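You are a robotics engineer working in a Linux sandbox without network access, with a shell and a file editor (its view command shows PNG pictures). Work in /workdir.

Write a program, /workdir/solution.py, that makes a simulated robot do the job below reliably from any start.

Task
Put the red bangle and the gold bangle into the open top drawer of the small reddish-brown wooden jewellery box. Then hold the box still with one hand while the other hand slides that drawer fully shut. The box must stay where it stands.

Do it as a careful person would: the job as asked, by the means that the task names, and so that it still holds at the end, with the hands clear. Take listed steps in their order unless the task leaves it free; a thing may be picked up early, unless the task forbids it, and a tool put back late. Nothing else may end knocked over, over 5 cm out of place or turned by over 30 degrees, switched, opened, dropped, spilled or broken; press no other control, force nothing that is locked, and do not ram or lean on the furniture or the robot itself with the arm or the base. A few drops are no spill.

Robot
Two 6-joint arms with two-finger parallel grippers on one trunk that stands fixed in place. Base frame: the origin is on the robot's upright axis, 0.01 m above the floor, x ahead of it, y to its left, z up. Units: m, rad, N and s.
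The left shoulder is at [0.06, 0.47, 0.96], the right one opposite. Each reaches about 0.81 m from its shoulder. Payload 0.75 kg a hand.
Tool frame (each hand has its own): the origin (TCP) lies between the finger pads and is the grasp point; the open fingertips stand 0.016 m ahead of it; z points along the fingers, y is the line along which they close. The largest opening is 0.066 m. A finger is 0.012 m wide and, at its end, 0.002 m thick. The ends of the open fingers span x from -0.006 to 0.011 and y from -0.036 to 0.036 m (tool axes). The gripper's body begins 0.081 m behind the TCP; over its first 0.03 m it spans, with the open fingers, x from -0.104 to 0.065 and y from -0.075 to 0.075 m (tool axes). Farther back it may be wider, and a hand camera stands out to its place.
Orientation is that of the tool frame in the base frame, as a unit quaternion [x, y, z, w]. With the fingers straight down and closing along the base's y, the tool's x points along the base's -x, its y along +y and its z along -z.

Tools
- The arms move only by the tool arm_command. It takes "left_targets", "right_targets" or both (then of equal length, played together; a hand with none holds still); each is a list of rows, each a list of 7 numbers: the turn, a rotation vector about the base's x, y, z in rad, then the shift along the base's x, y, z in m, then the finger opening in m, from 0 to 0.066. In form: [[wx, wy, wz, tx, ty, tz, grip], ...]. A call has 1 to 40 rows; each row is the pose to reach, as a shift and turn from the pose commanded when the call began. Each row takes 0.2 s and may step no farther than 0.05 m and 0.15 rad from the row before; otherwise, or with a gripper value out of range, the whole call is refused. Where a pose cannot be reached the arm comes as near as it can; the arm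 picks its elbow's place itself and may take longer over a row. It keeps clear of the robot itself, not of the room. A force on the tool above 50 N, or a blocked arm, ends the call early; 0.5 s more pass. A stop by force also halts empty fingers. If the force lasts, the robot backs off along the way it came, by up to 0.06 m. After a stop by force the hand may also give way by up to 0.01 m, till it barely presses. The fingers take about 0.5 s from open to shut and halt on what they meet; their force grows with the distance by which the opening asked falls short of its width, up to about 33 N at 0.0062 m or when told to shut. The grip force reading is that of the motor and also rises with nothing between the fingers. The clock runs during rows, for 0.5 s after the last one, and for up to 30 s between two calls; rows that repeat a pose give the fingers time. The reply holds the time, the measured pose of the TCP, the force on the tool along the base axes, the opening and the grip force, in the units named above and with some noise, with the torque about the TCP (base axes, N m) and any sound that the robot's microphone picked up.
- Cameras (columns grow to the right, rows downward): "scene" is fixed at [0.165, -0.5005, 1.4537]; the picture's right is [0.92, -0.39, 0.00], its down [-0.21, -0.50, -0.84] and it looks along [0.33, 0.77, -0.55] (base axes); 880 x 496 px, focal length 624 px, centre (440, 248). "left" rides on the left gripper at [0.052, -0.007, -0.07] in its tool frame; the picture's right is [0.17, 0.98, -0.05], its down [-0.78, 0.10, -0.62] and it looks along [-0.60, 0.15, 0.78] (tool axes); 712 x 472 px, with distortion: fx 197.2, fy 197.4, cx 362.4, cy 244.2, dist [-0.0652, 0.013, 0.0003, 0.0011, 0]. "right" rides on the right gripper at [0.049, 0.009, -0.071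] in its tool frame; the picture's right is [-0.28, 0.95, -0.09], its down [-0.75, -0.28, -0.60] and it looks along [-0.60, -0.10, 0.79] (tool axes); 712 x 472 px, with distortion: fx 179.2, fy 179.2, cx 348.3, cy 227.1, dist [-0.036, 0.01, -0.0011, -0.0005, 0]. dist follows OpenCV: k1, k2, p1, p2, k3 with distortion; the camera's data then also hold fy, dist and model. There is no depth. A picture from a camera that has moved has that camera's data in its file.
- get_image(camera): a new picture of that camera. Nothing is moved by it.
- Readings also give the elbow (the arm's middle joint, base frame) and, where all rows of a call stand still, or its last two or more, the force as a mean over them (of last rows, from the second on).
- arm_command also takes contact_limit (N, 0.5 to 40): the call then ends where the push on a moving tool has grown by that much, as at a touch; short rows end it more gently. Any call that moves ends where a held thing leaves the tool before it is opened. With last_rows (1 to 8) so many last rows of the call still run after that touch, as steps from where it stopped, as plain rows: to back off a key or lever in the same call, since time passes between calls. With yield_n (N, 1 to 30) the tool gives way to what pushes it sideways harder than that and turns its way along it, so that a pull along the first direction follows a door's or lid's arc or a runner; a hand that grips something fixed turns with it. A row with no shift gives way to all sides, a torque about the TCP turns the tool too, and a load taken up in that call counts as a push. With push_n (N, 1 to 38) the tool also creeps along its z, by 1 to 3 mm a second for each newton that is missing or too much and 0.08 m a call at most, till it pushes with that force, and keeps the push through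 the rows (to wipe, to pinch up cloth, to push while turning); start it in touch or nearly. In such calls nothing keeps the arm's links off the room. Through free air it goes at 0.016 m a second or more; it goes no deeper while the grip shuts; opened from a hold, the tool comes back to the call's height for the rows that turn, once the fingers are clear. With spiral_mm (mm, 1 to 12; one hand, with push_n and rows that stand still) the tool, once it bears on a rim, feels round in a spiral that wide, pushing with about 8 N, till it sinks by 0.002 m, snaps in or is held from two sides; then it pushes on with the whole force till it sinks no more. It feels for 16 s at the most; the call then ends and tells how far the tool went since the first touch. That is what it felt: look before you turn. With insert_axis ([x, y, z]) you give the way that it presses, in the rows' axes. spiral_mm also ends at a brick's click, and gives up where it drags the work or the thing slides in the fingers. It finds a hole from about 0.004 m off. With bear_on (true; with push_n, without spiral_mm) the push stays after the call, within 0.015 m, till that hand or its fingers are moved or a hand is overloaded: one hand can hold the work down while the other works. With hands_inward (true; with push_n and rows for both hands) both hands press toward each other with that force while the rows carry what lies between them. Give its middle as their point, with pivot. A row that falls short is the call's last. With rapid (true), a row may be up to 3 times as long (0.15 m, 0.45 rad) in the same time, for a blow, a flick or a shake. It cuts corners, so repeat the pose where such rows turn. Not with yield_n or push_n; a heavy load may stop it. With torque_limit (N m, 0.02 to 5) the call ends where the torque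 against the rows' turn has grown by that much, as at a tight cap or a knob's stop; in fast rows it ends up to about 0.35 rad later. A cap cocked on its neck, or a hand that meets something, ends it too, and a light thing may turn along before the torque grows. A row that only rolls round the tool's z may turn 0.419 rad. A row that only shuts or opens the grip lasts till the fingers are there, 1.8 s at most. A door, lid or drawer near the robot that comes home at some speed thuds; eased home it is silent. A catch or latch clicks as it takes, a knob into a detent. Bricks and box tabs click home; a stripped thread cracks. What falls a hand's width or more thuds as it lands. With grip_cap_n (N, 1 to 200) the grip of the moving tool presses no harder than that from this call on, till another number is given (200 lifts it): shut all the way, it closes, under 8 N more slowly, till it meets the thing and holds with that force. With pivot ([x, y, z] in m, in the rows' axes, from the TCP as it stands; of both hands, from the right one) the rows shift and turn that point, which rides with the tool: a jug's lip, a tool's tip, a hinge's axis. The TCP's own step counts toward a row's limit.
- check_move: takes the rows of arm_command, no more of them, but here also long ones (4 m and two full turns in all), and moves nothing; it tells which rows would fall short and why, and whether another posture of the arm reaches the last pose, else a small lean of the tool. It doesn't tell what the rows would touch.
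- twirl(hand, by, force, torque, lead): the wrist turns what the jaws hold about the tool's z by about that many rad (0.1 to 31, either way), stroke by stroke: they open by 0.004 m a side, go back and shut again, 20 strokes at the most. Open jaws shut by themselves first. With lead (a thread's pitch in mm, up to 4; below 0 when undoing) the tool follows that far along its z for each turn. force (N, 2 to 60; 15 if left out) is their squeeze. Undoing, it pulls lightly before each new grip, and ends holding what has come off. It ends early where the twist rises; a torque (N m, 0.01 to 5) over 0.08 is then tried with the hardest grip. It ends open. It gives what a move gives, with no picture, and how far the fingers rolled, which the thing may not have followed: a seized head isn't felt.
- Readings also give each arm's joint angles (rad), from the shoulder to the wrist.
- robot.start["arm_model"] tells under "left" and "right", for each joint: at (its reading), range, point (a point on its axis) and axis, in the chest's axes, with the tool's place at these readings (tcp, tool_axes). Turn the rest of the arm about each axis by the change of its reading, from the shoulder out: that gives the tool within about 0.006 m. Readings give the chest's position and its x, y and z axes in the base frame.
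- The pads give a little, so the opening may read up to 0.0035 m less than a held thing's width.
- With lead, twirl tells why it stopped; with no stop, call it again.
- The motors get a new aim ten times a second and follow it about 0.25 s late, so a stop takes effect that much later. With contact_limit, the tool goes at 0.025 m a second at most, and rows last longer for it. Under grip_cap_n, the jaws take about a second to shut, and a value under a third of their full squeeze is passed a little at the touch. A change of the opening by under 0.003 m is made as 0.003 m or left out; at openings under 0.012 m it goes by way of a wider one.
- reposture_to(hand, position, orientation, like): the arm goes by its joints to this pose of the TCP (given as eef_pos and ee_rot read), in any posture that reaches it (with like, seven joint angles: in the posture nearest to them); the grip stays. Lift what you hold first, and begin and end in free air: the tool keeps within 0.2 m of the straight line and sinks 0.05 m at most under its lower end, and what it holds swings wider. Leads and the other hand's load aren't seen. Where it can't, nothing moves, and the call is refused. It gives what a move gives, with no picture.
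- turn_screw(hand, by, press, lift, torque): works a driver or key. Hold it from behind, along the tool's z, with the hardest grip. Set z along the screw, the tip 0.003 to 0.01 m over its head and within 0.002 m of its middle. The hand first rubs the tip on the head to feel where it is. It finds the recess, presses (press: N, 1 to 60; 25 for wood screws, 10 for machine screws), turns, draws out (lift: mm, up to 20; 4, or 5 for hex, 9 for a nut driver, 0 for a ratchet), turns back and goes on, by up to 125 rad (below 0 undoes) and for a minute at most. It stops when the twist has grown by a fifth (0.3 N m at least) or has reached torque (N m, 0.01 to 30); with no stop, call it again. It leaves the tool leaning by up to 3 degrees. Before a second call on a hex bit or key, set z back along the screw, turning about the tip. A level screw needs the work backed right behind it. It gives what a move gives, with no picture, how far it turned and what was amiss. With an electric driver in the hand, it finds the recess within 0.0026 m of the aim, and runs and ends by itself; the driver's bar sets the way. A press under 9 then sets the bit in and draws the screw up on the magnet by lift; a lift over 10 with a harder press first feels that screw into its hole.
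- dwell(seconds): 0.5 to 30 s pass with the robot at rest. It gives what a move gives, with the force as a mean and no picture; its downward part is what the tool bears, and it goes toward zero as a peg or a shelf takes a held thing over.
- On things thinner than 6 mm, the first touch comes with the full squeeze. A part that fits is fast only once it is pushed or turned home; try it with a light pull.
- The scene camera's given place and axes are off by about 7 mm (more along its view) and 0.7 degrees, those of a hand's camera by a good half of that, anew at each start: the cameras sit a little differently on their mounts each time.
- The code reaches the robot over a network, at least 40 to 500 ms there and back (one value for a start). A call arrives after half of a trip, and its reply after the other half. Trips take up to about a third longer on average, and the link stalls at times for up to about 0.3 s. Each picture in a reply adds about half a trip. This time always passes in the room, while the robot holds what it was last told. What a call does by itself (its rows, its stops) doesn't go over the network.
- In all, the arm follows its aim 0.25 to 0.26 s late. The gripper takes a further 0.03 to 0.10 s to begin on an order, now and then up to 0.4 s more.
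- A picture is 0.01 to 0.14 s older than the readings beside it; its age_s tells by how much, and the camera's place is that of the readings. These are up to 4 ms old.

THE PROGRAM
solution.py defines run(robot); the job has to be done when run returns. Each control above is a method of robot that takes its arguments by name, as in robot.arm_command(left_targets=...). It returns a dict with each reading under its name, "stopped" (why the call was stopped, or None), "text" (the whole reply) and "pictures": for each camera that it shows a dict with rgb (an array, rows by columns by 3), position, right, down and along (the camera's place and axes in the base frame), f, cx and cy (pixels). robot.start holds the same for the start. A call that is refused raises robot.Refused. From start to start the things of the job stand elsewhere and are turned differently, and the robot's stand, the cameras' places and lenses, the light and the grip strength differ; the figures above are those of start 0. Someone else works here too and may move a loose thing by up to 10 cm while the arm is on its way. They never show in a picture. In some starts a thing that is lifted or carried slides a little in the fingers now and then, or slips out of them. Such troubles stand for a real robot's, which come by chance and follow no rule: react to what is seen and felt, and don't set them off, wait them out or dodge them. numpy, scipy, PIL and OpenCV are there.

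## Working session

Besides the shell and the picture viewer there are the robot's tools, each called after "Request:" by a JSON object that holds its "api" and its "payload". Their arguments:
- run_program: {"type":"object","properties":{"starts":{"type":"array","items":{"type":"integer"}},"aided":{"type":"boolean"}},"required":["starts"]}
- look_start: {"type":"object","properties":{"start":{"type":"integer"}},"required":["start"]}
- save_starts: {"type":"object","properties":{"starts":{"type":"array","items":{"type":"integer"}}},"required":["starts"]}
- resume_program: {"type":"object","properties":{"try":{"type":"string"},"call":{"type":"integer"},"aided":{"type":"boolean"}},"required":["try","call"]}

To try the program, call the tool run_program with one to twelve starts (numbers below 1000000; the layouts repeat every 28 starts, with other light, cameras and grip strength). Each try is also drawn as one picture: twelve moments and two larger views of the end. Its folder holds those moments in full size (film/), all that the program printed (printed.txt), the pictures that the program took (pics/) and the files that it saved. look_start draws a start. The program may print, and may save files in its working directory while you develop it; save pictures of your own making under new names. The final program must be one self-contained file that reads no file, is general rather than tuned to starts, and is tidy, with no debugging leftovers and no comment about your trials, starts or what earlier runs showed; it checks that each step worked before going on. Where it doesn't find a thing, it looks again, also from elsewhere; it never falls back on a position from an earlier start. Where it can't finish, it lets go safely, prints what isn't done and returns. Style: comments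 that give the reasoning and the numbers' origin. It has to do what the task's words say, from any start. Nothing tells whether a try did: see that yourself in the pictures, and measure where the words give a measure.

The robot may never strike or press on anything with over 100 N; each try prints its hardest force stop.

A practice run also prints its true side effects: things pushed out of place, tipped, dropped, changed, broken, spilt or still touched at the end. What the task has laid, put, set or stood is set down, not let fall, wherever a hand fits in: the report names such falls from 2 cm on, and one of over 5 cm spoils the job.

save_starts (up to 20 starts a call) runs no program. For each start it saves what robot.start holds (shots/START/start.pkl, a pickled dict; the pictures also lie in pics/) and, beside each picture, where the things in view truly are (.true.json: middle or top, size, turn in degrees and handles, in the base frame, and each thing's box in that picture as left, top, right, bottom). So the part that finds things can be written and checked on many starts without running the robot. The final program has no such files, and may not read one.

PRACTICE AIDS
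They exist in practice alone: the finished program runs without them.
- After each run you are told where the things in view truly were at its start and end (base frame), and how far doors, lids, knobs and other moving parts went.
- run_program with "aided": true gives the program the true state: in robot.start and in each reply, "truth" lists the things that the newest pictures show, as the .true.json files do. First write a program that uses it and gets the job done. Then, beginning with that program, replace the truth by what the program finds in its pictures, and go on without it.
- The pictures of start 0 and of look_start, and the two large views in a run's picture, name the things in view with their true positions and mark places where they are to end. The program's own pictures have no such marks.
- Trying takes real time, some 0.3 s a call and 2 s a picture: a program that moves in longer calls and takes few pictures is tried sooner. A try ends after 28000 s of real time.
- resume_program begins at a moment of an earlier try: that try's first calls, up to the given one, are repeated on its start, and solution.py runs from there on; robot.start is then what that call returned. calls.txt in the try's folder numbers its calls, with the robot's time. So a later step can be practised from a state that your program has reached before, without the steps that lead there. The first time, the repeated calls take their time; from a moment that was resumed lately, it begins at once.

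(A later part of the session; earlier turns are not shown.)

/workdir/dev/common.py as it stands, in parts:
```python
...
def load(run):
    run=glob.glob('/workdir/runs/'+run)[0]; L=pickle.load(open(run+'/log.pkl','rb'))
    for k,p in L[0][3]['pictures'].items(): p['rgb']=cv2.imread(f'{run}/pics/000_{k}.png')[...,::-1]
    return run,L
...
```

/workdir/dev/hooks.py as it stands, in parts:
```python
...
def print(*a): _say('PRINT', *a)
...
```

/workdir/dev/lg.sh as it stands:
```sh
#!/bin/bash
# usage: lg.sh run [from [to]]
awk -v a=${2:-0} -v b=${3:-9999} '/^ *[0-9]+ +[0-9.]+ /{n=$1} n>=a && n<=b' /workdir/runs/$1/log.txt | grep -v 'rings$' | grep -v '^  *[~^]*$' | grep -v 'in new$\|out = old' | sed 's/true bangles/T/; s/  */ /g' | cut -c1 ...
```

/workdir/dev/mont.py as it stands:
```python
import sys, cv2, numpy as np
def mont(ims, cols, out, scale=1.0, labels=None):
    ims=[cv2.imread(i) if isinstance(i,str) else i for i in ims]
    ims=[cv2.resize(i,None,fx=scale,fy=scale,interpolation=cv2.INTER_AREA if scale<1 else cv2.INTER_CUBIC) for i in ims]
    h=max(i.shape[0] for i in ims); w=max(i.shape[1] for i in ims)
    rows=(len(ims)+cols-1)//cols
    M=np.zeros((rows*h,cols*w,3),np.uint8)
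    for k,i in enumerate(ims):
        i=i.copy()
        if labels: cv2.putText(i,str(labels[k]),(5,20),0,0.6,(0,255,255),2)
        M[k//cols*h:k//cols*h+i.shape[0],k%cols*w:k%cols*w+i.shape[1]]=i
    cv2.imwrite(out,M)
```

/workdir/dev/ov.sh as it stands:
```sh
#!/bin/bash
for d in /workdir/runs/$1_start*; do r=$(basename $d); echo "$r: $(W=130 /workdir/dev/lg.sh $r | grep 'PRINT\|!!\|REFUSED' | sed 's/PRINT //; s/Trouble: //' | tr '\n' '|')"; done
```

Request:
{"api": "run_program", "payload": {"starts": [64,39,79,57,59,65,69,70], "aided": true}}

```text
start 64: the program ran to its end; ended at 262 s after 177 calls; force stops 0; side effects: none; picture: runs/021_start64/film.png
truly, at the start (base frame, m): bangle middle [0.369, 0.156, 0.777], turned 64.0 degrees; jewels drawer4 top [0.548, 0.013, 0.922], turned -46.0 degrees; bangle middle [0.667, -0.157, 0.777], turned 10.0 degrees; jewelry chest middle [0.62, 0.083, 0.871], turned -46.0 degrees; jewelry chest top drawer middle [0.536, 0.001, 0.929], slid to 0.0969 (shut 0.0, open 0.099); finger ring middle [0.479, 0.024, 0.925], turned -45.0 degrees; finger ring middle [0.512, -0.009, 0.925], turned -47.0 degrees; finger ring middle [0.55, -0.04, 0.925], turned -43.0 degrees; jewelry chest third drawer middle [0.605, 0.069, 0.886], slid to 0.0 (shut 0.0, open 0.099)
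truly, at the end (base frame, m): bangle middle [0.661, 0.072, 0.926], turned 61.0 degrees; bangle middle [0.607, 0.12, 0.926], turned 25.0 degrees; jewelry chest middle [0.621, 0.084, 0.871], turned -45.0 degrees; jewelry chest top drawer middle [0.606, 0.069, 0.929], slid to 0.0 (shut 0.0, open 0.099)
truly, parts that move: jewelry chest top drawer slides from 0 (shut) to 99 (open) mm: 96.9 at the start, -0 to 96.9 on the way, 0 at the end; jewelry chest third drawer slides from 0 (shut) to 99 (open) mm: 0 at the start, 0 to 0 on the way, 0 at the end; jewelry chest second drawer slides from 0 (shut) to 99 (open) mm: 0 at the start, 0 to 0 on the way, 0 at the end; jewelry chest bottom drawer slides from 0 (shut) to 99 (open) mm: 0 at the start, 0 to 0 on the way, 0 at the end; bureau top left drawer slides from 0 (shut) to 320 (open) mm: 0 at the start, 0 to 0 on the way, 0 at the end; bureau top centre drawer slides from 0 (shut) to 320 (open) mm: 0 at the start, 0 to 0 on the way, 0 at the end

start 39: the program ran to its end; ended at 246 s after 148 calls; force stops 0; side effects: none; picture: runs/021_start39/film.png
truly, at the start (base frame, m): bangle middle [0.391, -0.092, 0.773], turned 54.0 degrees; jewels drawer4 top [0.367, -0.313, 0.915], turned -83.0 degrees; bangle middle [0.446, -0.532, 0.773], turned 118.0 degrees; jewelry chest middle [0.466, -0.301, 0.864], turned -83.0 degrees; jewelry chest top drawer middle [0.349, -0.315, 0.922], slid to 0.0973 (shut 0.0, open 0.097); finger ring middle [0.336, -0.356, 0.918], turned -80.0 degrees; finger ring middle [0.325, -0.309, 0.918], turned -84.0 degrees; finger ring middle [0.319, -0.263, 0.918], turned -83.0 degrees; jewelry chest third drawer middle [0.446, -0.304, 0.879], slid to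 0.0 (shut 0.0, open 0.097); jewelry chest second drawer middle [0.446, -0.304, 0.837], slid to 0.0 (shut 0.0, open 0.097); jewelry chest bottom drawer middle [0.446, -0.304, 0.795], slid to 0.0 (shut 0.0, open 0.097)
truly, at the end (base frame, m): bangle middle [0.489, -0.336, 0.919], turned 45.0 degrees; bangle middle [0.48, -0.258, 0.919], turned 170.0 degrees; jewelry chest middle [0.468, -0.3, 0.864], turned -83.0 degrees; jewelry chest top drawer middle [0.448, -0.302, 0.922], slid to 0.0 (shut 0.0, open 0.097); finger ring middle [0.424, -0.296, 0.918], turned -84.0 degrees; finger ring middle [0.435, -0.343, 0.918], turned -80.0 degrees; jewelry chest third drawer middle [0.448, -0.302, 0.879], slid to 0.0004 (shut 0.0, open 0.097)
truly, parts that move: jewelry chest top drawer slides from 0 (shut) to 97 (open) mm: 97.3 at the start, -0 to 97.3 on the way, 0 at the end; jewelry chest third drawer slides from 0 (shut) to 97 (open) mm: 0 at the start, 0 to 0.4 on the way, 0.4 at the end; jewelry chest second drawer slides from 0 (shut) to 97 (open) mm: 0 at the start, 0 to 0.3 on the way, 0.3 at the end; jewelry chest bottom drawer slides from 0 (shut) to 97 (open) mm: 0 at the start, 0 to 0.3 on the way, 0.3 at the end; bureau top left drawer slides from 0 (shut) to 315 (open) mm: 0 at the start, 0 to 0 on the way, 0 at the end; bureau top centre drawer slides from 0 (shut) to 315 (open) mm: 0 at the start, 0 to 0 on the way, 0 at the end; bureau middle centre drawer slides from 0 (shut) to 315 (open) mm: 0 at the start, 0 to 0 on the way, 0 at the end

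start 79: the program ran to its end; ended at 239 s after 146 calls; force stops 0; side effects: none; picture: runs/021_start79/film.png
truly, at the start (base frame, m): bangle middle [0.369, 0.046, 0.872], turned -9.0 degrees; jewels drawer4 top [0.524, 0.011, 1.033], turned -46.0 degrees; bangle middle [0.534, -0.103, 0.872], turned 13.0 degrees; jewelry chest middle [0.605, 0.09, 0.975], turned -46.0 degrees; jewelry chest top drawer middle [0.51, -0.003, 1.041], slid to 0.1103 (shut 0.0, open 0.11); alarm clock middle [0.555, 0.346, 0.95], turned -37.0 degrees
truly, at the end (base frame, m): bangle middle [0.646, 0.068, 1.037], turned -20.0 degrees; bangle middle [0.583, 0.136, 1.037], turned 12.0 degrees; jewelry chest middle [0.605, 0.09, 0.975], turned -46.0 degrees; jewelry chest top drawer middle [0.589, 0.074, 1.041], slid to 0.0 (shut 0.0, open 0.11)
truly, parts that move: jewelry chest top drawer slides from 0 (shut) to 110 (open) mm: 110.3 at the start, -0 to 110.3 on the way, 0 at the end; jewelry chest second drawer slides from 0 (shut) to 110 (open) mm: 0 at the start, 0 to 0 on the way, 0 at the end; jewelry chest bottom drawer slides from 0 (shut) to 110 (open) mm: 0 at the start, 0 to 0 on the way, 0 at the end; jewelry chest third drawer slides from 0 (shut) to 110 (open) mm: 0 at the start, 0 to 0 on the way, 0 at the end; bureau top left drawer slides from 0 (shut) to 357 (open) mm: 0 at the start, 0 to 0 on the way, 0 at the end; bureau top centre drawer slides from 0 (shut) to 357 (open) mm: 0 at the start, 0 to 0 on the way, 0 at the end

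start 57: the program ran to its end; ended at 282 s after 180 calls; force stops 0; side effects: none; picture: runs/021_start57/film.png
truly, at the start (base frame, m): bangle middle [0.439, 0.154, 0.846], turned -71.0 degrees; jewels drawer4 top [0.577, 0.054, 1.004], turned -32.0 degrees; bangle middle [0.696, -0.169, 0.846], turned 73.0 degrees; jewelry chest middle [0.631, 0.14, 0.947], turned -32.0 degrees; jewelry chest top drawer middle [0.567, 0.037, 1.011], slid to 0.099 (shut 0.0, open 0.108); alarm clock middle [0.557, 0.361, 0.922], turned -24.0 degrees
truly, at the end (base frame, m): bangle middle [0.61, 0.183, 1.008], turned -44.0 degrees; bangle middle [0.606, 0.178, 1.017], turned 107.0 degrees; jewelry chest middle [0.631, 0.141, 0.947], turned -32.0 degrees; jewelry chest top drawer middle [0.619, 0.122, 1.011], slid to 0.0 (shut 0.0, open 0.108)
truly, parts that move: jewelry chest top drawer slides from 0 (shut) to 108 (open) mm: 99 at the start, -0 to 99 on the way, 0 at the end; jewelry chest third drawer slides from 0 (shut) to 108 (open) mm: 0 at the start, 0 to 0 on the way, 0 at the end; jewelry chest second drawer slides from 0 (shut) to 108 (open) mm: 0 at the start, 0 to 0 on the way, 0 at the end; jewelry chest bottom drawer slides from 0 (shut) to 108 (open) mm: 0 at the start, 0 to 0 on the way, 0 at the end; bureau top left drawer slides from 0 (shut) to 349 (open) mm: 0 at the start, 0 to 0 on the way, 0 at the end; bureau top centre drawer slides from 0 (shut) to 349 (open) mm: 0 at the start, 0 to 0 on the way, 0 at the end

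start 59: the program ran to its end; ended at 237 s after 137 calls; force stops 0; side effects: none; picture: runs/021_start59/film.png
truly, at the start (base frame, m): bangle middle [0.365, 0.13, 0.754], turned 144.0 degrees; jewels drawer4 top [0.519, -0.024, 0.895], turned -45.0 degrees; bangle middle [0.529, -0.086, 0.754], turned 133.0 degrees; jewelry chest middle [0.588, 0.044, 0.845], turned -45.0 degrees; jewelry chest top drawer middle [0.507, -0.036, 0.902], slid to 0.0945 (shut 0.0, open 0.097); finger ring middle [0.484, -0.046, 0.898], turned -46.0 degrees; finger ring middle [0.521, -0.076, 0.898], turned -42.0 degrees; jewelry chest third drawer middle [0.574, 0.03, 0.86], slid to 0.0 (shut 0.0, open 0.097); alarm clock middle [0.557, 0.248, 0.822], turned -99.0 degrees; jewelry chest second drawer middle [0.574, 0.03, 0.818], slid to 0.0 (shut 0.0, open 0.097); jewelry chest bottom drawer middle [0.574, 0.03, 0.776], slid to 0.0 (shut 0.0, open 0.097)
truly, at the end (base frame, m): bangle middle [0.629, 0.026, 0.899], turned 134.0 degrees; bangle middle [0.579, 0.082, 0.899], turned 174.0 degrees; jewelry chest middle [0.591, 0.043, 0.845], turned -45.0 degrees; jewelry chest top drawer middle [0.577, 0.028, 0.902], slid to 0.0 (shut 0.0, open 0.097)
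truly, parts that move: jewelry chest top drawer slides from 0 (shut) to 97 (open) mm: 94.5 at the start, -0 to 94.5 on the way, 0 at the end; jewelry chest third drawer slides from 0 (shut) to 97 (open) mm: 0 at the start, 0 to 0 on the way, 0 at the end; jewelry chest second drawer slides from 0 (shut) to 97 (open) mm: 0 at the start, 0 to 0 on the way, 0 at the end; jewelry chest bottom drawer slides from 0 (shut) to 97 (open) mm: 0 at the start, 0 to 0.1 on the way, 0.1 at the end; bureau top left drawer slides from 0 (shut) to 312 (open) mm: 0 at the start, 0 to 0 on the way, 0 at the end; bureau middle left drawer slides from 0 (shut) to 312 (open) mm: 0 at the start, 0 to 0 on the way, 0 at the end; bureau top centre drawer slides from 0 (shut) to 312 (open) mm: 0 at the start, 0 to 0 on the way, 0 at the end

start 65: the program ran to its end; ended at 225 s after 133 calls; force stops 0; side effects: none; picture: runs/021_start65/film.png
truly, at the start (base frame, m): bangle middle [0.33, 0.165, 0.778], turned -9.0 degrees; jewels drawer4 top [0.518, 0.018, 0.923], turned -41.0 degrees; bangle middle [0.596, -0.127, 0.778], turned -65.0 degrees; jewelry chest middle [0.583, 0.093, 0.871], turned -41.0 degrees; jewelry chest top drawer middle [0.506, 0.004, 0.93], slid to 0.0971 (shut 0.0, open 0.099); finger ring middle [0.447, 0.022, 0.926], turned -40.0 degrees; finger ring middle [0.484, -0.008, 0.926], turned -42.0 degrees; finger ring middle [0.525, -0.035, 0.926], turned -38.0 degrees; jewelry chest third drawer middle [0.57, 0.078, 0.887], slid to 0.0 (shut 0.0, open 0.099); jewelry chest second drawer middle [0.57, 0.078, 0.844], slid to 0.0 (shut 0.0, open 0.099)
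truly, at the end (base frame, m): bangle middle [0.566, 0.132, 0.927], turned -33.0 degrees; bangle middle [0.618, 0.078, 0.927], turned -49.0 degrees; jewelry chest middle [0.585, 0.093, 0.871], turned -40.0 degrees; jewelry chest top drawer middle [0.572, 0.077, 0.93], slid to 0.0 (shut 0.0, open 0.099)
truly, parts that move: jewelry chest top drawer slides from 0 (shut) to 99 (open) mm: 97.1 at the start, -0 to 97.1 on the way, 0 at the end; jewelry chest third drawer slides from 0 (shut) to 99 (open) mm: 0 at the start, 0 to 0 on the way, 0 at the end; jewelry chest second drawer slides from 0 (shut) to 99 (open) mm: 0 at the start, 0 to 0 on the way, 0 at the end; jewelry chest bottom drawer slides from 0 (shut) to 99 (open) mm: 0 at the start, 0 to 0.1 on the way, 0.1 at the end; bureau top left drawer slides from 0 (shut) to 321 (open) mm: 0 at the start, 0 to 0 on the way, 0 at the end; bureau middle left drawer slides from 0 (shut) to 321 (open) mm: 0 at the start, 0 to 0 on the way, 0 at the end; bureau top centre drawer slides from 0 (shut) to 321 (open) mm: 0 at the start, 0 to 0 on the way, 0 at the end

start 69: the program ran to its end; ended at 567 s after 236 calls; force stops 0; side effects: none; picture: runs/021_start69/film.png
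truly, at the start (base frame, m): bangle middle [0.371, 0.093, 0.733], turned -165.0 degrees; jewels drawer4 top [0.545, -0.053, 0.871], turned -38.0 degrees; bangle middle [0.559, -0.128, 0.733], turned -38.0 degrees; jewelry chest middle [0.605, 0.023, 0.822], turned -38.0 degrees; jewelry chest top drawer middle [0.534, -0.066, 0.878], slid to 0.0941 (shut 0.0, open 0.094); finger ring middle [0.478, -0.051, 0.874], turned -38.0 degrees; finger ring middle [0.514, -0.079, 0.874], turned -39.0 degrees; finger ring middle [0.553, -0.103, 0.874], turned -35.0 degrees; jewelry chest third drawer middle [0.592, 0.008, 0.837], slid to 0.0 (shut 0.0, open 0.094); jewelry chest second drawer middle [0.592, 0.008, 0.796], slid to 0.0 (shut 0.0, open 0.094)
truly, at the end (base frame, m): bangle middle [0.583, -0.063, 0.875], turned -169.0 degrees; jewels drawer4 top [0.545, -0.052, 0.871], turned -38.0 degrees; bangle middle [0.184, -0.058, 0.05], turned 72.0 degrees; jewelry chest middle [0.605, 0.023, 0.822], turned -38.0 degrees; jewelry chest top drawer middle [0.535, -0.065, 0.878], slid to 0.0927 (shut 0.0, open 0.094)
truly, parts that move: jewelry chest top drawer slides from 0 (shut) to 94 (open) mm: 94.1 at the start, 92.7 to 94.1 on the way, 92.7 at the end; jewelry chest third drawer slides from 0 (shut) to 94 (open) mm: 0 at the start, 0 to 0 on the way, 0 at the end; jewelry chest second drawer slides from 0 (shut) to 94 (open) mm: 0 at the start, 0 to 0 on the way, 0 at the end; jewelry chest bottom drawer slides from 0 (shut) to 94 (open) mm: 0 at the start, 0 to 0 on the way, 0 at the end; bureau top left drawer slides from 0 (shut) to 305 (open) mm: 0 at the start, 0 to 0 on the way, 0 at the end; bureau middle left drawer slides from 0 (shut) to 305 (open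) mm: 0 at the start, 0 to 0 on the way, 0 at the end; bureau top centre drawer slides from 0 (shut) to 305 (open) mm: -0 at the start, -0 to -0 on the way, -0 at the end

start 70: the program ran to its end; ended at 242 s after 141 calls; force stops 0; side effects: none; picture: runs/021_start70/film.png
truly, at the start (base frame, m): bangle middle [0.476, 0.267, 0.736], turned -94.0 degrees; jewels drawer4 top [0.595, 0.033, 0.874], turned -21.0 degrees; bangle middle [0.581, -0.048, 0.736], turned -169.0 degrees; jewelry chest middle [0.63, 0.123, 0.825], turned -21.0 degrees; jewelry chest top drawer middle [0.589, 0.017, 0.881], slid to 0.0941 (shut 0.0, open 0.094); finger ring middle [0.531, 0.014, 0.877], turned -21.0 degrees; finger ring middle [0.573, -0.001, 0.877], turned -22.0 degrees; jewelry chest third drawer middle [0.623, 0.105, 0.84], slid to 0.0 (shut 0.0, open 0.094); alarm clock middle [0.567, 0.344, 0.803], turned -76.0 degrees; finger ring middle [0.618, -0.013, 0.877], turned -18.0 degrees; jewelry chest second drawer middle [0.623, 0.105, 0.799], slid to 0.0 (shut 0.0, open 0.094)
truly, at the end (base frame, m): jewels drawer4 top [0.631, 0.119, 0.874], turned -21.0 degrees; bangle middle [0.601, 0.151, 0.885], turned -178.0 degrees; jewelry chest middle [0.632, 0.122, 0.825], turned -21.0 degrees; jewelry chest top drawer middle [0.625, 0.104, 0.881], slid to 0.0 (shut 0.0, open 0.094)
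truly, parts that move: jewelry chest top drawer slides from 0 (shut) to 94 (open) mm: 94.1 at the start, -0 to 94.1 on the way, 0 at the end; jewelry chest third drawer slides from 0 (shut) to 94 (open) mm: 0 at the start, 0 to 0 on the way, 0 at the end; jewelry chest second drawer slides from 0 (shut) to 94 (open) mm: 0 at the start, 0 to 0 on the way, 0 at the end; jewelry chest bottom drawer slides from 0 (shut) to 94 (open) mm: 0 at the start, 0 to 0 on the way, 0 at the end; bureau top left drawer slides from 0 (shut) to 305 (open) mm: 0 at the start, 0 to 0 on the way, 0 at the end; bureau middle left drawer slides from 0 (shut) to 305 (open) mm: 0 at the start, 0 to 0 on the way, 0 at the end; bureau top centre drawer slides from 0 (shut) to 305 (open) mm: 0 at the start, 0 to 0 on the way, 0 at the end
```

```bash
cd /workdir; dev/ov.sh 021; W=200 dev/lg.sh 021_start69 10 42 | grep -v fingers; ls runs/021_start69; cat runs/021_start69/printed.txt | head
```

```text
021_start39:  54 96.1 no hand can take the red bangle to the drawer|148 245.4 Done.|
021_start57: 180 282.2 Done.|
021_start59: 137 236.5 Done.|
021_start64:  40 65.1 the bangle did not come to rest where it should|177 262.2 Done.|
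021_start65: 133 225.3 Done.|
021_start69:  52 87.5 the right arm has no free way| 76 129.4 !! arm_command stopped in row 8 (right hand): the held thing left the tool; the commanded pose is now the measured one {| 76 129.4 the bangle slipped out of the right hand|107 222.2 the gold bangle is nowhere in sight|133 292.9 the gold bangle is nowhere in sight|158 359.7 the gold bangle is nowhere in sight|185 436.6 the gold bangle is nowhere in sight|210 500.4 the gold bangle is nowhere in sight|235 562.8 the gold bangle is nowhere in sight|236 567.0 Not done: the gold bangle is not in the drawer; the drawer is not shut|
021_start70: 141 242.2 Done.|
021_start79: 146 239.2 Done.|
 10 24.6 travel left [2 -1 -2] q [-1.30 -0.19 1.44 0.01 1.90 0.00] bias [-3 -1 -2 4 -2 -6] open 0.0661
 11 28.5 travel right [-5 -2 -0] q [0.95 0.58 0.92 -0.12 1.34 -0.13] bias [0 5 -12 1 6 1] open 0.0661
 12 28.5 view right ok 0.68 173 boxerr [-2.6 -3.5 2.0 -0.3 -1.4 -1.6] cam [-2.0 1.2 -3.0 4.9 -0.8 1.3] T [-239 -91 1]t0 [61 -150 1]t0
 12 28.5 rings [-238 -93 4] 0.94/0.75 [57 -154 3] 0.92/-0.41 [45 -73 195] 0.47/0.41 [94 -75 194] 0.44/-0.22
 12 28.5 rings [46 -74 145] 0.46/0.54
 13 31.6 travel right [1 4 1] q [1.23 0.35 1.75 -0.85 0.61 0.44] bias [-1 -1 1 -7 -0 5] open 0.0661
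 14 31.6 view right ok 0.65 186 boxerr [-3.4 -4.2 1.0 -0.2 -1.4 -1.4] cam [-0.3 2.6 -1.7 10.3 -6.2 2.3] T [-239 -90 2]t0 [61 -149 2]t0
 14 31.6 rings [56 -155 3] 0.92/-0.47 [-240 -97 3] 0.85/0.76 [-8 -71 195] 0.49/0.27
 14 31.6 plan red right cost 0.6 up [0.47 0.00 -0.88] out [0 0 50]
 16 43.4 travel right [1 -2 1] q [1.07 1.06 0.98 0.21 0.64 2.71] bias [0 -0 2 -3 -7 4] open 0.036
 17 43.4 view right NO 0.52 14 boxerr [-3.4 -4.2 1.0 -0.2 -1.4 -1.4] cam [1.4 -0.4 -1.6 -4.7 3.3 -1.5] T [-239 -90 2]t0 [61 -149 2]t0
 17 43.4 rings [-238 -93 3] 0.83/1.19 [-161 -317 3] 0.43/-0.06
 19 46.2 glide right [4 -0 2][0 2 1] F [-7 -12 4]
 20 46.2 view right NO 0.53 13 boxerr [-3.4 -4.2 1.0 -0.2 -1.4 -1.4] cam [1.3 -0.4 -1.5 -4.7 3.7 -1.6] T [-239 -90 2]t0 [61 -149 2]t0
 20 46.2 rings [-239 -92 2] 0.86/1.22 [-208 -279 5] 0.48/0.00
 21 48.0 glide right [-1 1 1] F [-7 -11 6]
 21 48.0 == pinch red
 28 54.7 feel right exp 10.9 went 15.6 3.1/0.0/6 4.4/1.0/6 7.5/0.1/7 12.6/0.0/7 15.4/0.0/7 15.5/2.1/10 15.6/4.2/11 
 30 56.8 grip right 0.017 0.0171 0.1
 31 57.8 feel right exp 0.0 went -0.8 [0 0 -0][-10 -20 6]-0.8/3.1/10 
 33 59.9 grip right 0 0.0059 31.8
 33 59.9 touched gap -4.0
 34 59.9 view right NO 0.00 0 boxerr [-2.7 -4.4 -0.2 -0.2 -1.1 -1.4] cam [1.1 -0.2 -1.4 -3.0 5.1 -2.8] T [-240 -85 4]t0 [60 -149 3]t0
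 34 59.9 held [0.7 28.2 12.8] -> [1.1 27.9 13.4] tilt 0 at [-239 -86 3] score 0.82/1.23 open 0.0059
 35 62.8 back right [-0 -0 2][-10 -20 9][-3 -1 -4] open 0.0059
 35 62.8 == put_in red
 36 67.5 travel right [-2 0 -0] q [0.61 0.85 0.91 0.26 0.97 2.50] bias [-3 2 -4 -2 3 7] open 0.0059
 37 67.5 view right ok 0.71 67 boxerr [-0.1 -2.4 -0.1 -0.2 -0.8 -1.4] cam [1.8 0.5 -2.5 -5.6 2.7 -4.1] T [40 -123 197]t2 [59 -152 3]t0
 37 67.5 held [1.1 27.9 13.4] -> [1.4 28.8 12.9] tilt 1 at [39 -127 197] score 0.80/1.22 open 0.0059
 37 67.5 lay tilt 29 tip 0 [39 -85 150]
 38 68.9 glide right [1 -1 1] F [-20 -13 -3]
 40 71.6 glide right [3 -1 4][0 -0 -0] F [2 2 5]
 41 73.0 glide right [-1 -1 -1] F [-20 -15 -1]
 42 74.3 glide right [-1 -1 -0] F [-23 -17 -2]
calls.txt
film
film.png
log.pkl
log.txt
pics
printed.txt
solution.py
```

View /workdir/runs/021_start69/film.png

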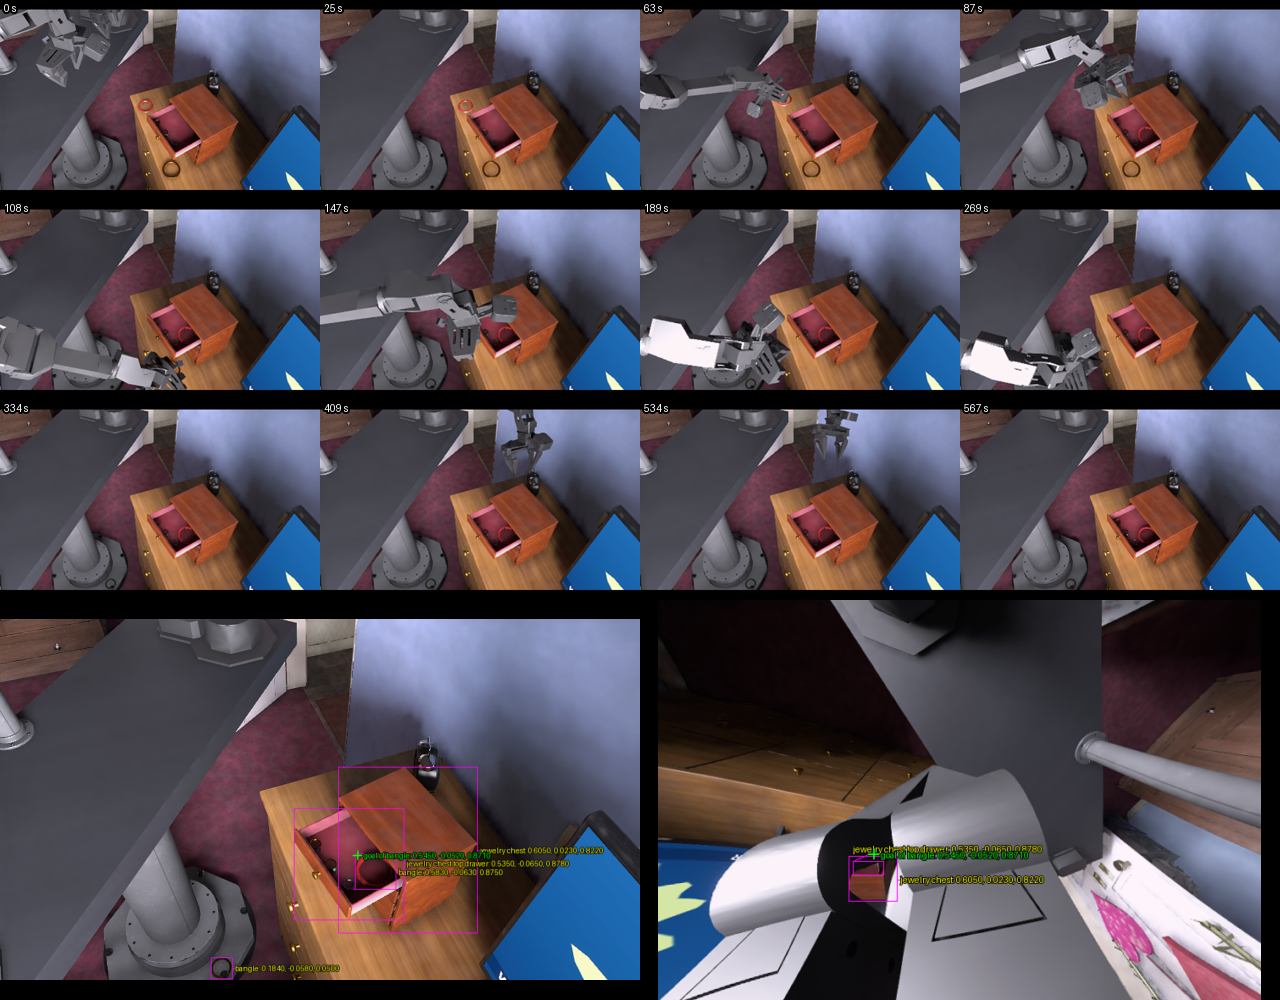

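```bash
cd /workdir; W=230 dev/lg.sh 021_start69 43 80 | grep -v 'fingers \[\|rings'; echo; W=200 dev/lg.sh 021_start39 1 62 | grep -v 'fingers \[' | grep 'plan\|PRINT\|==\|view\|rings'
```

```text
 46 78.3 feel right exp 14.7 went 9.3 3.7/0.0/6 8.0/0.0/3 8.6/1.6/4 9.3/3.1/7 
 48 80.4 grip right 0.017 0.0168 0.0
 49 84.0 back right [-0 0 -1][-22 -16 1][2 -0 -0] open 0.0168
 50 84.0 view right ok 0.72 62 boxerr [-0.1 -2.1 -0.1 -0.4 -0.8 0.1] cam [1.9 0.6 -2.6 -5.5 3.0 -4.1] T [37 -83 152]t0 [60 -152 3]t0
 51 87.5 travel right [-3 2 -3] q [0.82 0.66 0.81 -0.29 1.15 2.11] bias [-0 5 -8 -0 5 0] open 0.0168
 52 87.5 view right ok 0.68 142 boxerr [-0.5 -2.1 -0.6 -0.5 -0.8 0.4] cam [2.7 1.2 -2.9 -8.1 -3.9 2.0] T [37 -82 152]t0 [60 -151 4]t0
 52 87.5 plan gold right cost 9.0 up [0.60 0.00 -0.80] out [0 0 50]
 52 87.5 PRINT Trouble: the right arm has no free way
 52 87.5 == clear_hands
 53 94.7 travel right [-0 1 4] q [1.30 -0.20 1.43 0.00 1.91 0.00] bias [-2 3 1 -0 0 -2] open 0.036
 54 94.7 view scene ok 0.73 210 boxerr [-0.0 -1.8 -0.6 -0.3 -0.8 -0.8] cam [0.2 0.5 -0.3 0.5 -1.2 -3.6] T [37 -83 152]t0 [59 -152 4]t0
 54 94.7 plan gold right cost 6.7 up [0.60 0.00 -0.80] out [0 0 50]
 56 106.1 travel right [1 -0 1] q [0.46 1.01 1.16 0.67 0.52 2.08] bias [-1 3 4 2 -1 -3] open 0.036
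 57 106.1 view right NO 0.51 17 boxerr [-0.0 -1.8 -0.6 -0.3 -0.8 -0.8] cam [1.2 1.0 -1.6 -3.8 6.3 -4.3] T [37 -83 152]t0 [59 -152 4]t0
 59 109.1 glide right [2 2 3][-1 2 -2] F [-1 1 3]
 60 109.1 view right NO 0.00 0 boxerr [-0.0 -1.8 -0.6 -0.3 -0.8 -0.8] cam [1.1 1.0 -1.6 -3.6 6.6 -4.3] T [37 -83 152]t0 [59 -152 4]t0 [-40 -16 24]t0
 62 111.8 glide right [-1 -3 -2][1 -2 -1] F [-14 -7 7]
 62 111.8 == pinch gold
 67 116.6 feel right exp 10.2 went 10.1 4.1/0.0/7 7.1/0.0/7 9.4/0.0/10 9.5/2.2/10 10.1/3.7/14 
 69 118.9 grip right 0.017 0.0171 0.2
 71 120.8 feel right exp 0.7 went 0.8 [1 0 0][-16 -8 8]0.4/1.9/10 0.8/3.7/12 
 73 122.9 grip right 0 0.0063 32.4
 73 122.9 touched gap 0.4
 74 122.9 view right NO 0.00 0 boxerr [-0.1 -1.8 -0.5 -0.3 -0.8 -0.8] cam [1.0 1.0 -1.5 -3.8 7.0 -4.2] T [37 -83 152]t0 [65 -141 6]t3 [-40 -16 24]t0
 74 122.9 held [1.2 -28.4 13.1] -> [4.2 -29.1 13.6] tilt 0 at [67 -145 5] score 0.78/-0.74 open 0.0063
 75 125.8 back right [3 1 3][-15 -8 9][-4 -2 -6] open 0.0059
 75 125.8 == put_in gold
 76 129.4 !! arm_command stopped in row 8 (right hand): the held thing left the tool; the commanded pose is now the measured one {'heard': 'thud, thud'}
 76 129.4 PRINT Trouble: the bangle slipped out of the right hand
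 76 129.4 == clear_hands
 78 136.9 travel right [0 -2 5] q [1.29 -0.20 1.43 0.00 1.92 0.01] bias [4 1 6 -7 -9 3] open 0.0
 80 137.9 view scene ok 0.73 210 boxerr [0.1 -1.6 -0.5 -0.2 -0.8 -0.8] cam [0.2 0.5 -0.4 -0.1 -1.0 -3.3] T [37 -83 152]t0 [-293 -339 -710]t180

 5 8.3 view scene ok 0.62 151 boxerr [36.1 -2.3 0.0 -1.5 -0.0 5.7] cam [-0.4 -0.0 0.0 -0.1 0.5 -1.1] T [-221 -91 4]t0 [223 -78 4]t0
 5 8.3 rings [-226 -63 4] 0.97/0.86 [229 -48 3] 0.72/-0.24 [-246 202 4] 0.46/0.13 [-256 216 4] 0.45/0.10
 7 17.5 view left ok 0.58 151 boxerr [22.4 -4.3 -1.0 -1.3 -0.6 4.9] cam [-1.4 -0.2 2.0 -4.3 13.6 -2.1] T [-224 -76 5]t0 [223 -66 5]t0
 7 17.5 rings [-233 -63 4] 0.98/0.88 [-20 -173 4] 0.44/0.34 [88 -276 3] 0.43/0.17
 7 17.5 rings [20 -110 146] 0.51/0.19 [-37 -113 154] 0.56/0.14 [-42 -126 152] 0.51/0.16
 9 20.8 view left NO 0.44 170 boxerr [22.4 -4.3 -1.0 -1.3 -0.6 4.9] cam [-0.7 -1.0 2.4 -10.7 6.6 0.2] T [-224 -76 5]t0 [223 -66 5]t0
 9 20.8 rings [-230 -63 4] 0.96/0.74 [-409 -114 3] 0.47/0.20 [-377 -126 4] 0.44/0.18 [14 -207 4] 0.41/0.18
 9 20.8 rings [-24 -104 154] 0.48/0.28 [-24 -127 150] 0.52/0.07 [-27 -139 152] 0.47/0.12
 11 24.2 view left ok 0.53 99 boxerr [22.1 -4.5 -0.7 -1.4 -0.7 5.0] cam [-1.3 0.2 2.9 -0.4 13.3 1.8] T [-224 -76 5]t0 [223 -65 5]t0
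 11 24.2 rings [-236 -64 4] 0.97/0.85 [203 -45 4] 0.43/-0.08 [-86 -177 4] 0.41/0.39
 14 32.3 view right ok 0.55 160 boxerr [13.7 -8.2 -0.2 -1.6 -1.0 5.1] cam [4.2 -0.1 2.8 -4.0 -15.4 -0.1] T [-227 -69 4]t0 [221 -55 4]t0
 14 32.3 rings [226 -53 4] 0.76/-0.18 [-223 -57 4] 0.70/0.98 [193 -157 4] 0.54/0.24 [-65 -157 4] 0.49/0.07
 16 36.0 view right ok 0.52 163 boxerr [10.3 -10.3 -1.2 -1.8 -0.9 4.7] cam [2.2 4.0 0.2 10.6 -8.4 1.1] T [-229 -65 5]t0 [219 -51 5]t0
 16 36.0 rings [236 -52 4] 0.96/-0.50
 16 36.0 plan red right cost 0.2 up [-0.28 0.00 -0.96] out [0 0 50]
 18 48.2 view right NO 0.00 0 boxerr [10.3 -10.3 -1.2 -1.8 -0.9 4.7] cam [1.9 3.0 -1.2 7.9 -7.0 1.1] T [-229 -65 5]t0 [219 -51 5]t0
 18 48.2 rings [-222 -60 5] 0.98/1.13 [-252 165 3] 0.47/0.41 [-257 212 4] 0.41/0.20
 21 51.5 view right NO 0.00 0 boxerr [10.3 -10.3 -1.2 -1.8 -0.9 4.7] cam [1.7 2.8 -1.4 7.4 -6.3 1.1] T [-229 -65 5]t0 [219 -51 5]t0
 21 51.5 rings [-222 -61 5] 0.94/1.19
 22 53.6 == pinch red
 35 66.0 view right NO 0.00 0 boxerr [8.9 -9.7 0.1 -1.7 -1.3 4.6] cam [1.4 2.7 -1.5 7.3 -3.8 2.9] T [-232 -60 4]t0 [221 -50 4]t0
 36 69.0 == put_in red
 38 74.9 view right ok 0.59 110 boxerr [5.7 -11.0 0.7 -1.9 -1.4 4.2] cam [1.6 3.8 -0.1 7.8 -7.8 3.7] T [27 -117 196]t1 [220 -46 3]t0
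 52 92.8 view right ok 0.63 115 boxerr [4.9 -11.0 0.7 -1.0 -1.4 4.2] cam [1.4 3.8 -0.0 8.0 -7.7 3.4] T [29 -85 152]t0 [221 -45 3]t0
 52 92.8 rings [227 -51 4] 0.88/-0.51 [63 -75 187] 0.49/0.52 [68 -60 196] 0.41/0.19
 52 92.8 rings [38 -84 150] 0.90/1.06 [30 -82 147] 0.80/0.95 [44 -97 157] 0.78/0.83 [50 -138 151] 0.65/0.71
 54 96.1 view right ok 0.59 164 boxerr [3.9 -11.2 0.3 -1.1 -1.4 1.7] cam [0.4 4.5 1.2 12.1 -4.5 3.3] T [29 -84 152]t0 [221 -43 4]t0
 54 96.1 rings [37 -80 146] 0.84/1.02 [47 -133 148] 0.46/1.02 [43 -92 158] 0.72/1.01 [31 -85 149] 0.71/1.03
 54 96.1 PRINT Trouble: no hand can take the red bangle to the drawer
 54 96.1 == clear_hands
 56 105.4 view scene ok 0.65 165 boxerr [4.1 -10.3 0.2 -1.1 -1.4 3.1] cam [-1.1 0.3 0.1 0.9 3.9 -7.0] T [30 -84 152]t0 [222 -44 4]t0
 56 105.4 rings [230 -50 4] 0.71/-0.24 [-244 195 3] 0.51/0.13 [-255 207 4] 0.47/0.10 [240 -42 3] 0.43/-0.18
 56 105.4 rings [38 -81 149] 0.78/1.06 [45 -94 147] 0.44/0.75 [30 -78 150] 0.67/0.96 [35 -134 147] 0.47/1.04
 56 105.4 plan gold right cost 0.5 up [-0.28 0.00 -0.96] out [0 0 50]
 59 115.0 view right NO 0.00 0 boxerr [4.1 -10.3 0.2 -1.1 -1.4 3.1] cam [1.1 -2.6 -0.6 -9.9 -4.9 2.2] T [30 -84 152]t0 [222 -44 4]t0
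 59 115.0 rings [228 -51 3] 0.98/-0.63 [305 -233 4] 0.43/-0.48 [128 -177 0] 0.48/0.37 [140 -228 1] 0.45/-0.03
 61 117.0 view right NO 0.00 0 boxerr [4.1 -10.3 0.2 -1.1 -1.4 3.1] cam [1.0 -2.4 -0.8 -9.3 -4.8 2.2] T [30 -84 152]t0 [222 -44 4]t0
 61 117.0 rings [228 -52 2] 0.95/-0.65 [265 -191 3] 0.47/-0.37
 62 118.8 == pinch gold
```

```bash
cd /workdir; W=230 dev/lg.sh 021_start64 11 62 | grep -v 'fingers \[\|rings'; cat dev/t_slip.py
```

```text
 11 26.3 travel right [-2 0 -0] q [0.59 0.37 1.38 0.23 0.74 -1.68] bias [-1 -0 3 1 -2 -1] open 0.066
 12 26.3 view right ok 0.63 187 boxerr [-8.3 1.2 -1.2 0.5 -1.6 -0.7] cam [-1.3 -0.2 -2.4 -2.1 5.7 0.3] T [-221 -123 4]t0 [211 -130 4]t0
 13 29.6 travel right [1 -2 0] q [0.59 0.21 1.78 0.64 0.41 -1.00] bias [0 -0 5 13 -4 -12] open 0.066
 14 29.6 view right ok 0.58 177 boxerr [-8.0 1.7 -0.6 0.5 -1.6 -0.7] cam [-1.2 0.7 -2.3 3.3 6.0 0.6] T [-221 -123 4]t0 [211 -130 4]t0
 14 29.6 plan red right cost 0.9 up [-0.60 0.00 -0.80] out [0 0 50]
 15 39.0 travel right [-2 0 -1] q [1.07 1.14 0.72 0.45 0.72 -0.72] bias [-1 0 1 11 -1 -6] open 0.036
 16 39.0 view right NO 0.61 30 boxerr [-8.0 1.7 -0.6 0.5 -1.6 -0.7] cam [-0.8 1.0 -2.3 3.6 6.2 1.4] T [-221 -123 4]t0 [211 -130 4]t0
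 18 41.4 glide right [-3 2 0][3 1 2] F [0 -1 3]
 19 41.4 view right ok 0.62 29 boxerr [-8.2 1.7 -0.4 0.5 -1.7 -0.6] cam [-0.8 0.9 -2.4 3.2 6.9 1.8] T [-222 -123 3]t0 [211 -130 3]t0
 20 42.9 glide right [1 -2 -2] F [-2 -4 5]
 20 42.9 == pinch red
 25 46.9 feel right exp 9.4 went 9.4 2.7/0.0/5 5.4/0.0/5 8.4/0.0/4 9.6/1.1/8 9.4/3.5/10 
 27 48.7 grip right 0.017 0.017 0.1
 29 50.2 feel right exp 0.3 went 1.1 [-0 0 0][-2 -1 3]1.2/1.0/9 1.1/3.4/11 
 31 52.0 grip right 0 0.0066 33.1
 31 52.0 touched gap -0.2
 32 52.0 view right NO 0.62 27 boxerr [-8.1 1.7 -0.4 0.5 -1.7 -0.6] cam [-0.9 0.9 -2.3 3.1 7.1 1.8] T [-222 -121 4]t1 [211 -130 3]t0
 32 52.0 held [6.7 -29.7 13.0] -> [5.6 -26.2 13.7] tilt 0 at [-227 -128 4] score 0.75/0.75 open 0.0066
 33 54.8 back right [1 1 3][-10 -16 7][-1 1 2] open 0.0066
 33 54.8 == put_in red
 34 58.8 travel right [0 -2 -4] q [0.69 0.89 0.72 0.27 0.92 -0.41] bias [1 -3 3 3 -4 -2] open 0.0066
 35 58.8 view right ok 0.63 91 boxerr [-7.5 2.0 -0.5 0.5 -1.6 -0.5] cam [-0.3 1.1 -2.0 4.5 5.9 2.3] T [49 -117 194]t1 [211 -131 4]t0
 35 58.8 held [5.6 -26.2 13.7] -> [6.7 -27.4 10.6] tilt 5 at [42 -125 193] score 0.75/0.70 open 0.0066
 35 58.8 lay tilt 37 tip 5 [39 -83 153]
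 36 60.1 glide right [-1 1 0] F [-17 -16 -5]
 37 61.7 glide right [-2 2 1] F [0 2 5]
 38 62.9 glide right [-1 -1 -1] F [-22 -18 -5]
 39 64.1 glide right [-0 -1 -1] F [-23 -20 -5]
 40 65.1 feel right exp 11.9 went -3.5 -3.5/5.7/4 
 40 65.1 PRINT Trouble: the bangle did not come to rest where it should
 40 65.1 == clear_hands
 40 65.1 == put_on_table
 41 67.9 back right [2 1 2] open 0.0066
 42 72.1 travel right [-0 1 0] q [1.06 1.19 0.62 0.43 0.78 -0.69] bias [-2 1 1 3 -0 -1] open 0.0066
 42 72.1 lay tilt 37 tip 5 [-225 -130 6]
 43 73.7 glide right [-1 0 -1] F [2 5 5]
 50 79.4 feel right exp 19.3 went 20.1 1.9/0.3/5 5.8/0.0/5 7.7/0.4/4 14.2/0.0/6 17.8/0.0/5 20.7/0.0/5 20.1/2.8/7 
 52 81.6 grip right 0.017 0.0163 0.0
 53 84.2 back right [0 0 0][-4 -9 6][1 0 -0] open 0.0167
 54 89.8 travel right [-1 -0 1] q [1.30 -0.21 1.44 0.01 1.89 -0.01] bias [-2 2 6 4 -2 -2] open 0.0167
 55 89.8 view scene ok 0.77 195 boxerr [-7.4 2.2 -0.6 0.5 -1.6 -0.4] cam [0.3 -0.0 -0.3 -1.0 -1.2 -9.0] T [-222 -123 4]t0 [211 -131 4]t0
 55 89.8 plan red right cost 1.0 up [-0.60 0.00 -0.80] out [0 0 50]
 57 100.2 travel right [1 -3 -4] q [1.13 1.17 0.67 0.09 0.66 -0.10] bias [2 0 3 -3 -6 2] open 0.0355
 58 100.2 view right NO 0.48 21 boxerr [-7.4 2.2 -0.6 0.5 -1.6 -0.4] cam [-0.0 1.0 -2.2 5.2 5.5 1.4] T [-222 -123 4]t0 [211 -131 4]t0
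 60 102.7 glide right [0 2 3][-1 -0 -2] F [1 4 3]
 61 102.7 view right NO 0.49 19 boxerr [-7.4 2.2 -0.6 0.5 -1.6 -0.4] cam [-0.1 1.0 -2.2 5.2 5.6 1.3] T [-222 -123 4]t0 [211 -131 4]t0
 62 104.0 glide right [-1 -0 -1] F [0 5 5]
 62 104.0 == pinch red
from common import *
for run in sorted(sum([glob.glob('/workdir/runs/'+a) for a in sys.argv[1:]],[])):
    run=os.path.basename(run); cur=None; txt=open('/workdir/runs/'+run+'/log.txt').read().split('\n')
    pin={int(l.split()[0]):l.split()[-1] for l in txt if '== pinch' in l}
    for n,kind,k,r,w in replay(run):
        if kind=='held' and cur is not None:
            p,R=r['pose']
            if 'R' not in cur: cur['R']=R
            else: cur.setdefault('droop',[]).append(int(np.degrees(np.arccos(min(1,(R.T@r['axes'])[:,2]@cur['R'][2])))))
        if kind=='arm_command':
            h=list(k)[0].split('_')[0]; rows=np.array(k[h+'_targets']); o=r[h+'_opening']
            if cur is None and rows[-1,6]==0 and .002<o<.013 and len(rows)==1: cur=dict(h=h,t=r['time'],o=[o],f=r[h+'_finger_force'],c=pin[max(x for x in pin if x<n)],sc=w.box.scale)
            elif cur is not None and h==cur['h']:
                if rows[-1,6]>0 or r['stopped'] or o<.002:
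                    R=cur.get('R',np.eye(3))
                    print(run[1:3]+run[9:].rjust(4),cur['c'][0],h[0],'tilt %3.0f lean %3.0f'%(np.degrees(np.arcsin(R[2,0])),np.degrees(np.arcsin(R[2,1]))),'F%.0f'%cur['f'],'d-o',' '.join('%.1f'%(7.6*cur['sc']-x*1e3) for x in (cur['o'][0],cur['o'][-1])),'T%.0f'%(r['time']-cur['t']),cur.get('droop',''),'SLIP' if rows[-1,6]==0 else ''); cur=None
                else: cur['o'].append(o)
```

```bash
cd /workdir; sed -n 40,80p dev/common.py; cat dev/show.py; W=230 dev/lg.sh 021_start69 57 60 | grep 'rings\|fingers'; cat > /tmp/a.py <<'E'
import sys; sys.path.insert(0,'/workdir/dev')
from common import *
d,L=load('021_start64')
for n,kind,k,r in L:
    if kind=='follow' and 36<=n<=41: print(n,'aim-first',(r['aim']-r['first'])*1e3,'joints-aim',(r['joints']-r['aim'])*1e3,'side',r['side'],'bias',r['bias']*1e3)
E
python /tmp/a.py
```

```text
    return run,L
def views(run,only=None):
    run,L=load(run); pics={}
    for n,kind,k,r in L:
        if kind=='get_image': pics[n]=r['pictures'][k['camera']]
        if kind=='view' and (only is None or n in only):
            p=dict(pics[n]); f=sorted(glob.glob(f'{run}/pics/*.png'),key=lambda x:int(os.path.basename(x).split('_')[0]))[2+len(pics)]; p['rgb']=cv2.imread(f)[...,::-1]
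            v=View(k['name'],p,r['pivot'],r['frame']); v.robot_mask=cv2.imdecode(r['mask'],0); v.error=r['error']; v.rgb=p['rgb']; v.n=n; v.rec=r; v.box=Box(r['state'][0])
            if 'cam' in r: v.position,v.axes=r['cam']
            yield v
def replay(run):
    """yields (n,kind,args,rec,world) with the world's state as logged"""
    run,L=load(run); w=World(Fake(L[0][3]))
    for n,kind,k,r in L[1:]:
        if 'time' in r: w.arms['left'].readings.update(r)
        if kind=='view':
            w.state=r['state'].copy() if len(r['state'])==8 else np.delete(r['state'],[4,8],0); w.box=Box(w.state[0])
            for h,row in HAND_ROW.items(): w.arms[h].joint_error=w.state[row].copy(); w.arms[h].tool_error=w.state[row+1]+w.state[row+2]
        yield n,kind,k,r,w
def rawviews(run):
    """every picture of a run as a View with masks, with the world at that time"""
    d=glob.glob('/workdir/runs/'+run)[0]; files=sorted(glob.glob(f'{d}/pics/*.png'),key=lambda x:int(os.path.basename(x).split('_')[0])); i=2
    for n,kind,k,r,w in replay(run):
        if kind=='get_image':
            i+=1; name=k['camera']; p=dict(r['pictures'][name]); p['rgb']=cv2.imread(files[i])[...,::-1]
            w.robot.get_image=lambda camera:{'pictures':{camera:p}}
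            v=w.picture(name); v.rgb=p['rgb']; v.n=n; yield v,w
def world_at(run,n0):
    """the world after call n0, with bangles, bare table and the held ring"""
    vs={v.n:v for v in views(run) if v.n<=n0}; held=None
    for n,kind,k,r,w in replay(run):
        if n>n0: break
        if kind=='view':
            w.note_bare_table(vs[n]); w.note_bangles(vs[n]); keep=(w.state.copy(),dict(w.arms['left'].readings))
        if kind=='held': p,R=r['pose']; held=Ring((r['centre']-p)@R,R.T@r['axes'])
    w.arms['left'].readings.update(keep[1])
    return w,held
from common import *
ims=[];lab=[]
ov=os.environ.get('OV','1')=='1'
for a in sys.argv[1:]:
    run,ns=a.split(':')
    for v in views(run,list(map(int,ns.split(',')))):
        im=overlay(v,v.rgb,v.box,v.error) if ov else np.ascontiguousarray(v.rgb[...,::-1])
        ims.append(cv2.resize(im,None,fx=640/im.shape[1],fy=640/im.shape[1],interpolation=cv2.INTER_AREA)); lab.append(run+':%d'%v.n)
mont(ims,min(3,len(ims)) if len(ims)!=4 else 2,'/workdir/dev/m1.png',1,lab)
 57 106.1 fingers [-4.2 4.1 -1.2] 0.59
 57 106.1 rings [61 -156 3] 0.86/-0.87
 60 109.1 fingers [-3.0 3.1 -0.9] 0.59
 60 109.1 rings [61 -156 3] 0.89/-0.77 [69 -274 0] 0.42/0.57
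36 aim-first [  6.424  22.138 -58.954 -10.663  34.093  18.735] joints-aim [ 3.576 -0.138 -1.046 -6.337 -2.093  6.265] side [ 1.  1. -1. -1.  1.  1.] bias [-1.274 -2.428  3.864  6.99  -2.882 -5.82 ]
37 aim-first [ -2.694  41.792  19.624  16.499 -56.498 -23.542] joints-aim [ 2.694  2.208 -8.624  0.501  9.498 -4.458] side [ 0.102  1.     1.     1.    -1.    -1.   ] bias [-2.891 -3.745  9.041  6.69  -8.581 -3.145]
38 aim-first [  -1.067   74.257 -123.192  -11.51    43.751   23.258] joints-aim [ -1.933  -8.257  18.192   8.51   -9.751 -11.258] side [-0.254  1.    -1.    -1.     1.     1.   ] bias [-1.731  1.187 -1.882  1.584 -2.731  3.609]
39 aim-first [   3.822  136.194 -255.533  -25.33   115.723   43.245] joints-aim [-0.822 -7.194 16.533  0.33  -8.723  0.755] side [ 1.  1. -1. -1.  1.  1.] bias [ -1.238   5.493 -11.805   1.385   2.503   3.156]
40 aim-first [  0.     -2.585  15.035   1.576 -12.13   -3.22 ] joints-aim [  0.      6.585 -32.035  -6.576  17.13    6.22 ] side [ 1.     0.138  1.    -0.475 -1.    -0.073] bias [ -1.238   5.493 -11.805   1.385   2.503   3.156]
41 aim-first [ -10. -265.  410.   33. -131.  -56.] joints-aim [  0.   3. -11.  -5.   0.  -0.] side [-1. -1.  1.  1. -1. -1.] bias [-1.238  3.728 -5.201  4.385  2.503  3.156]
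```

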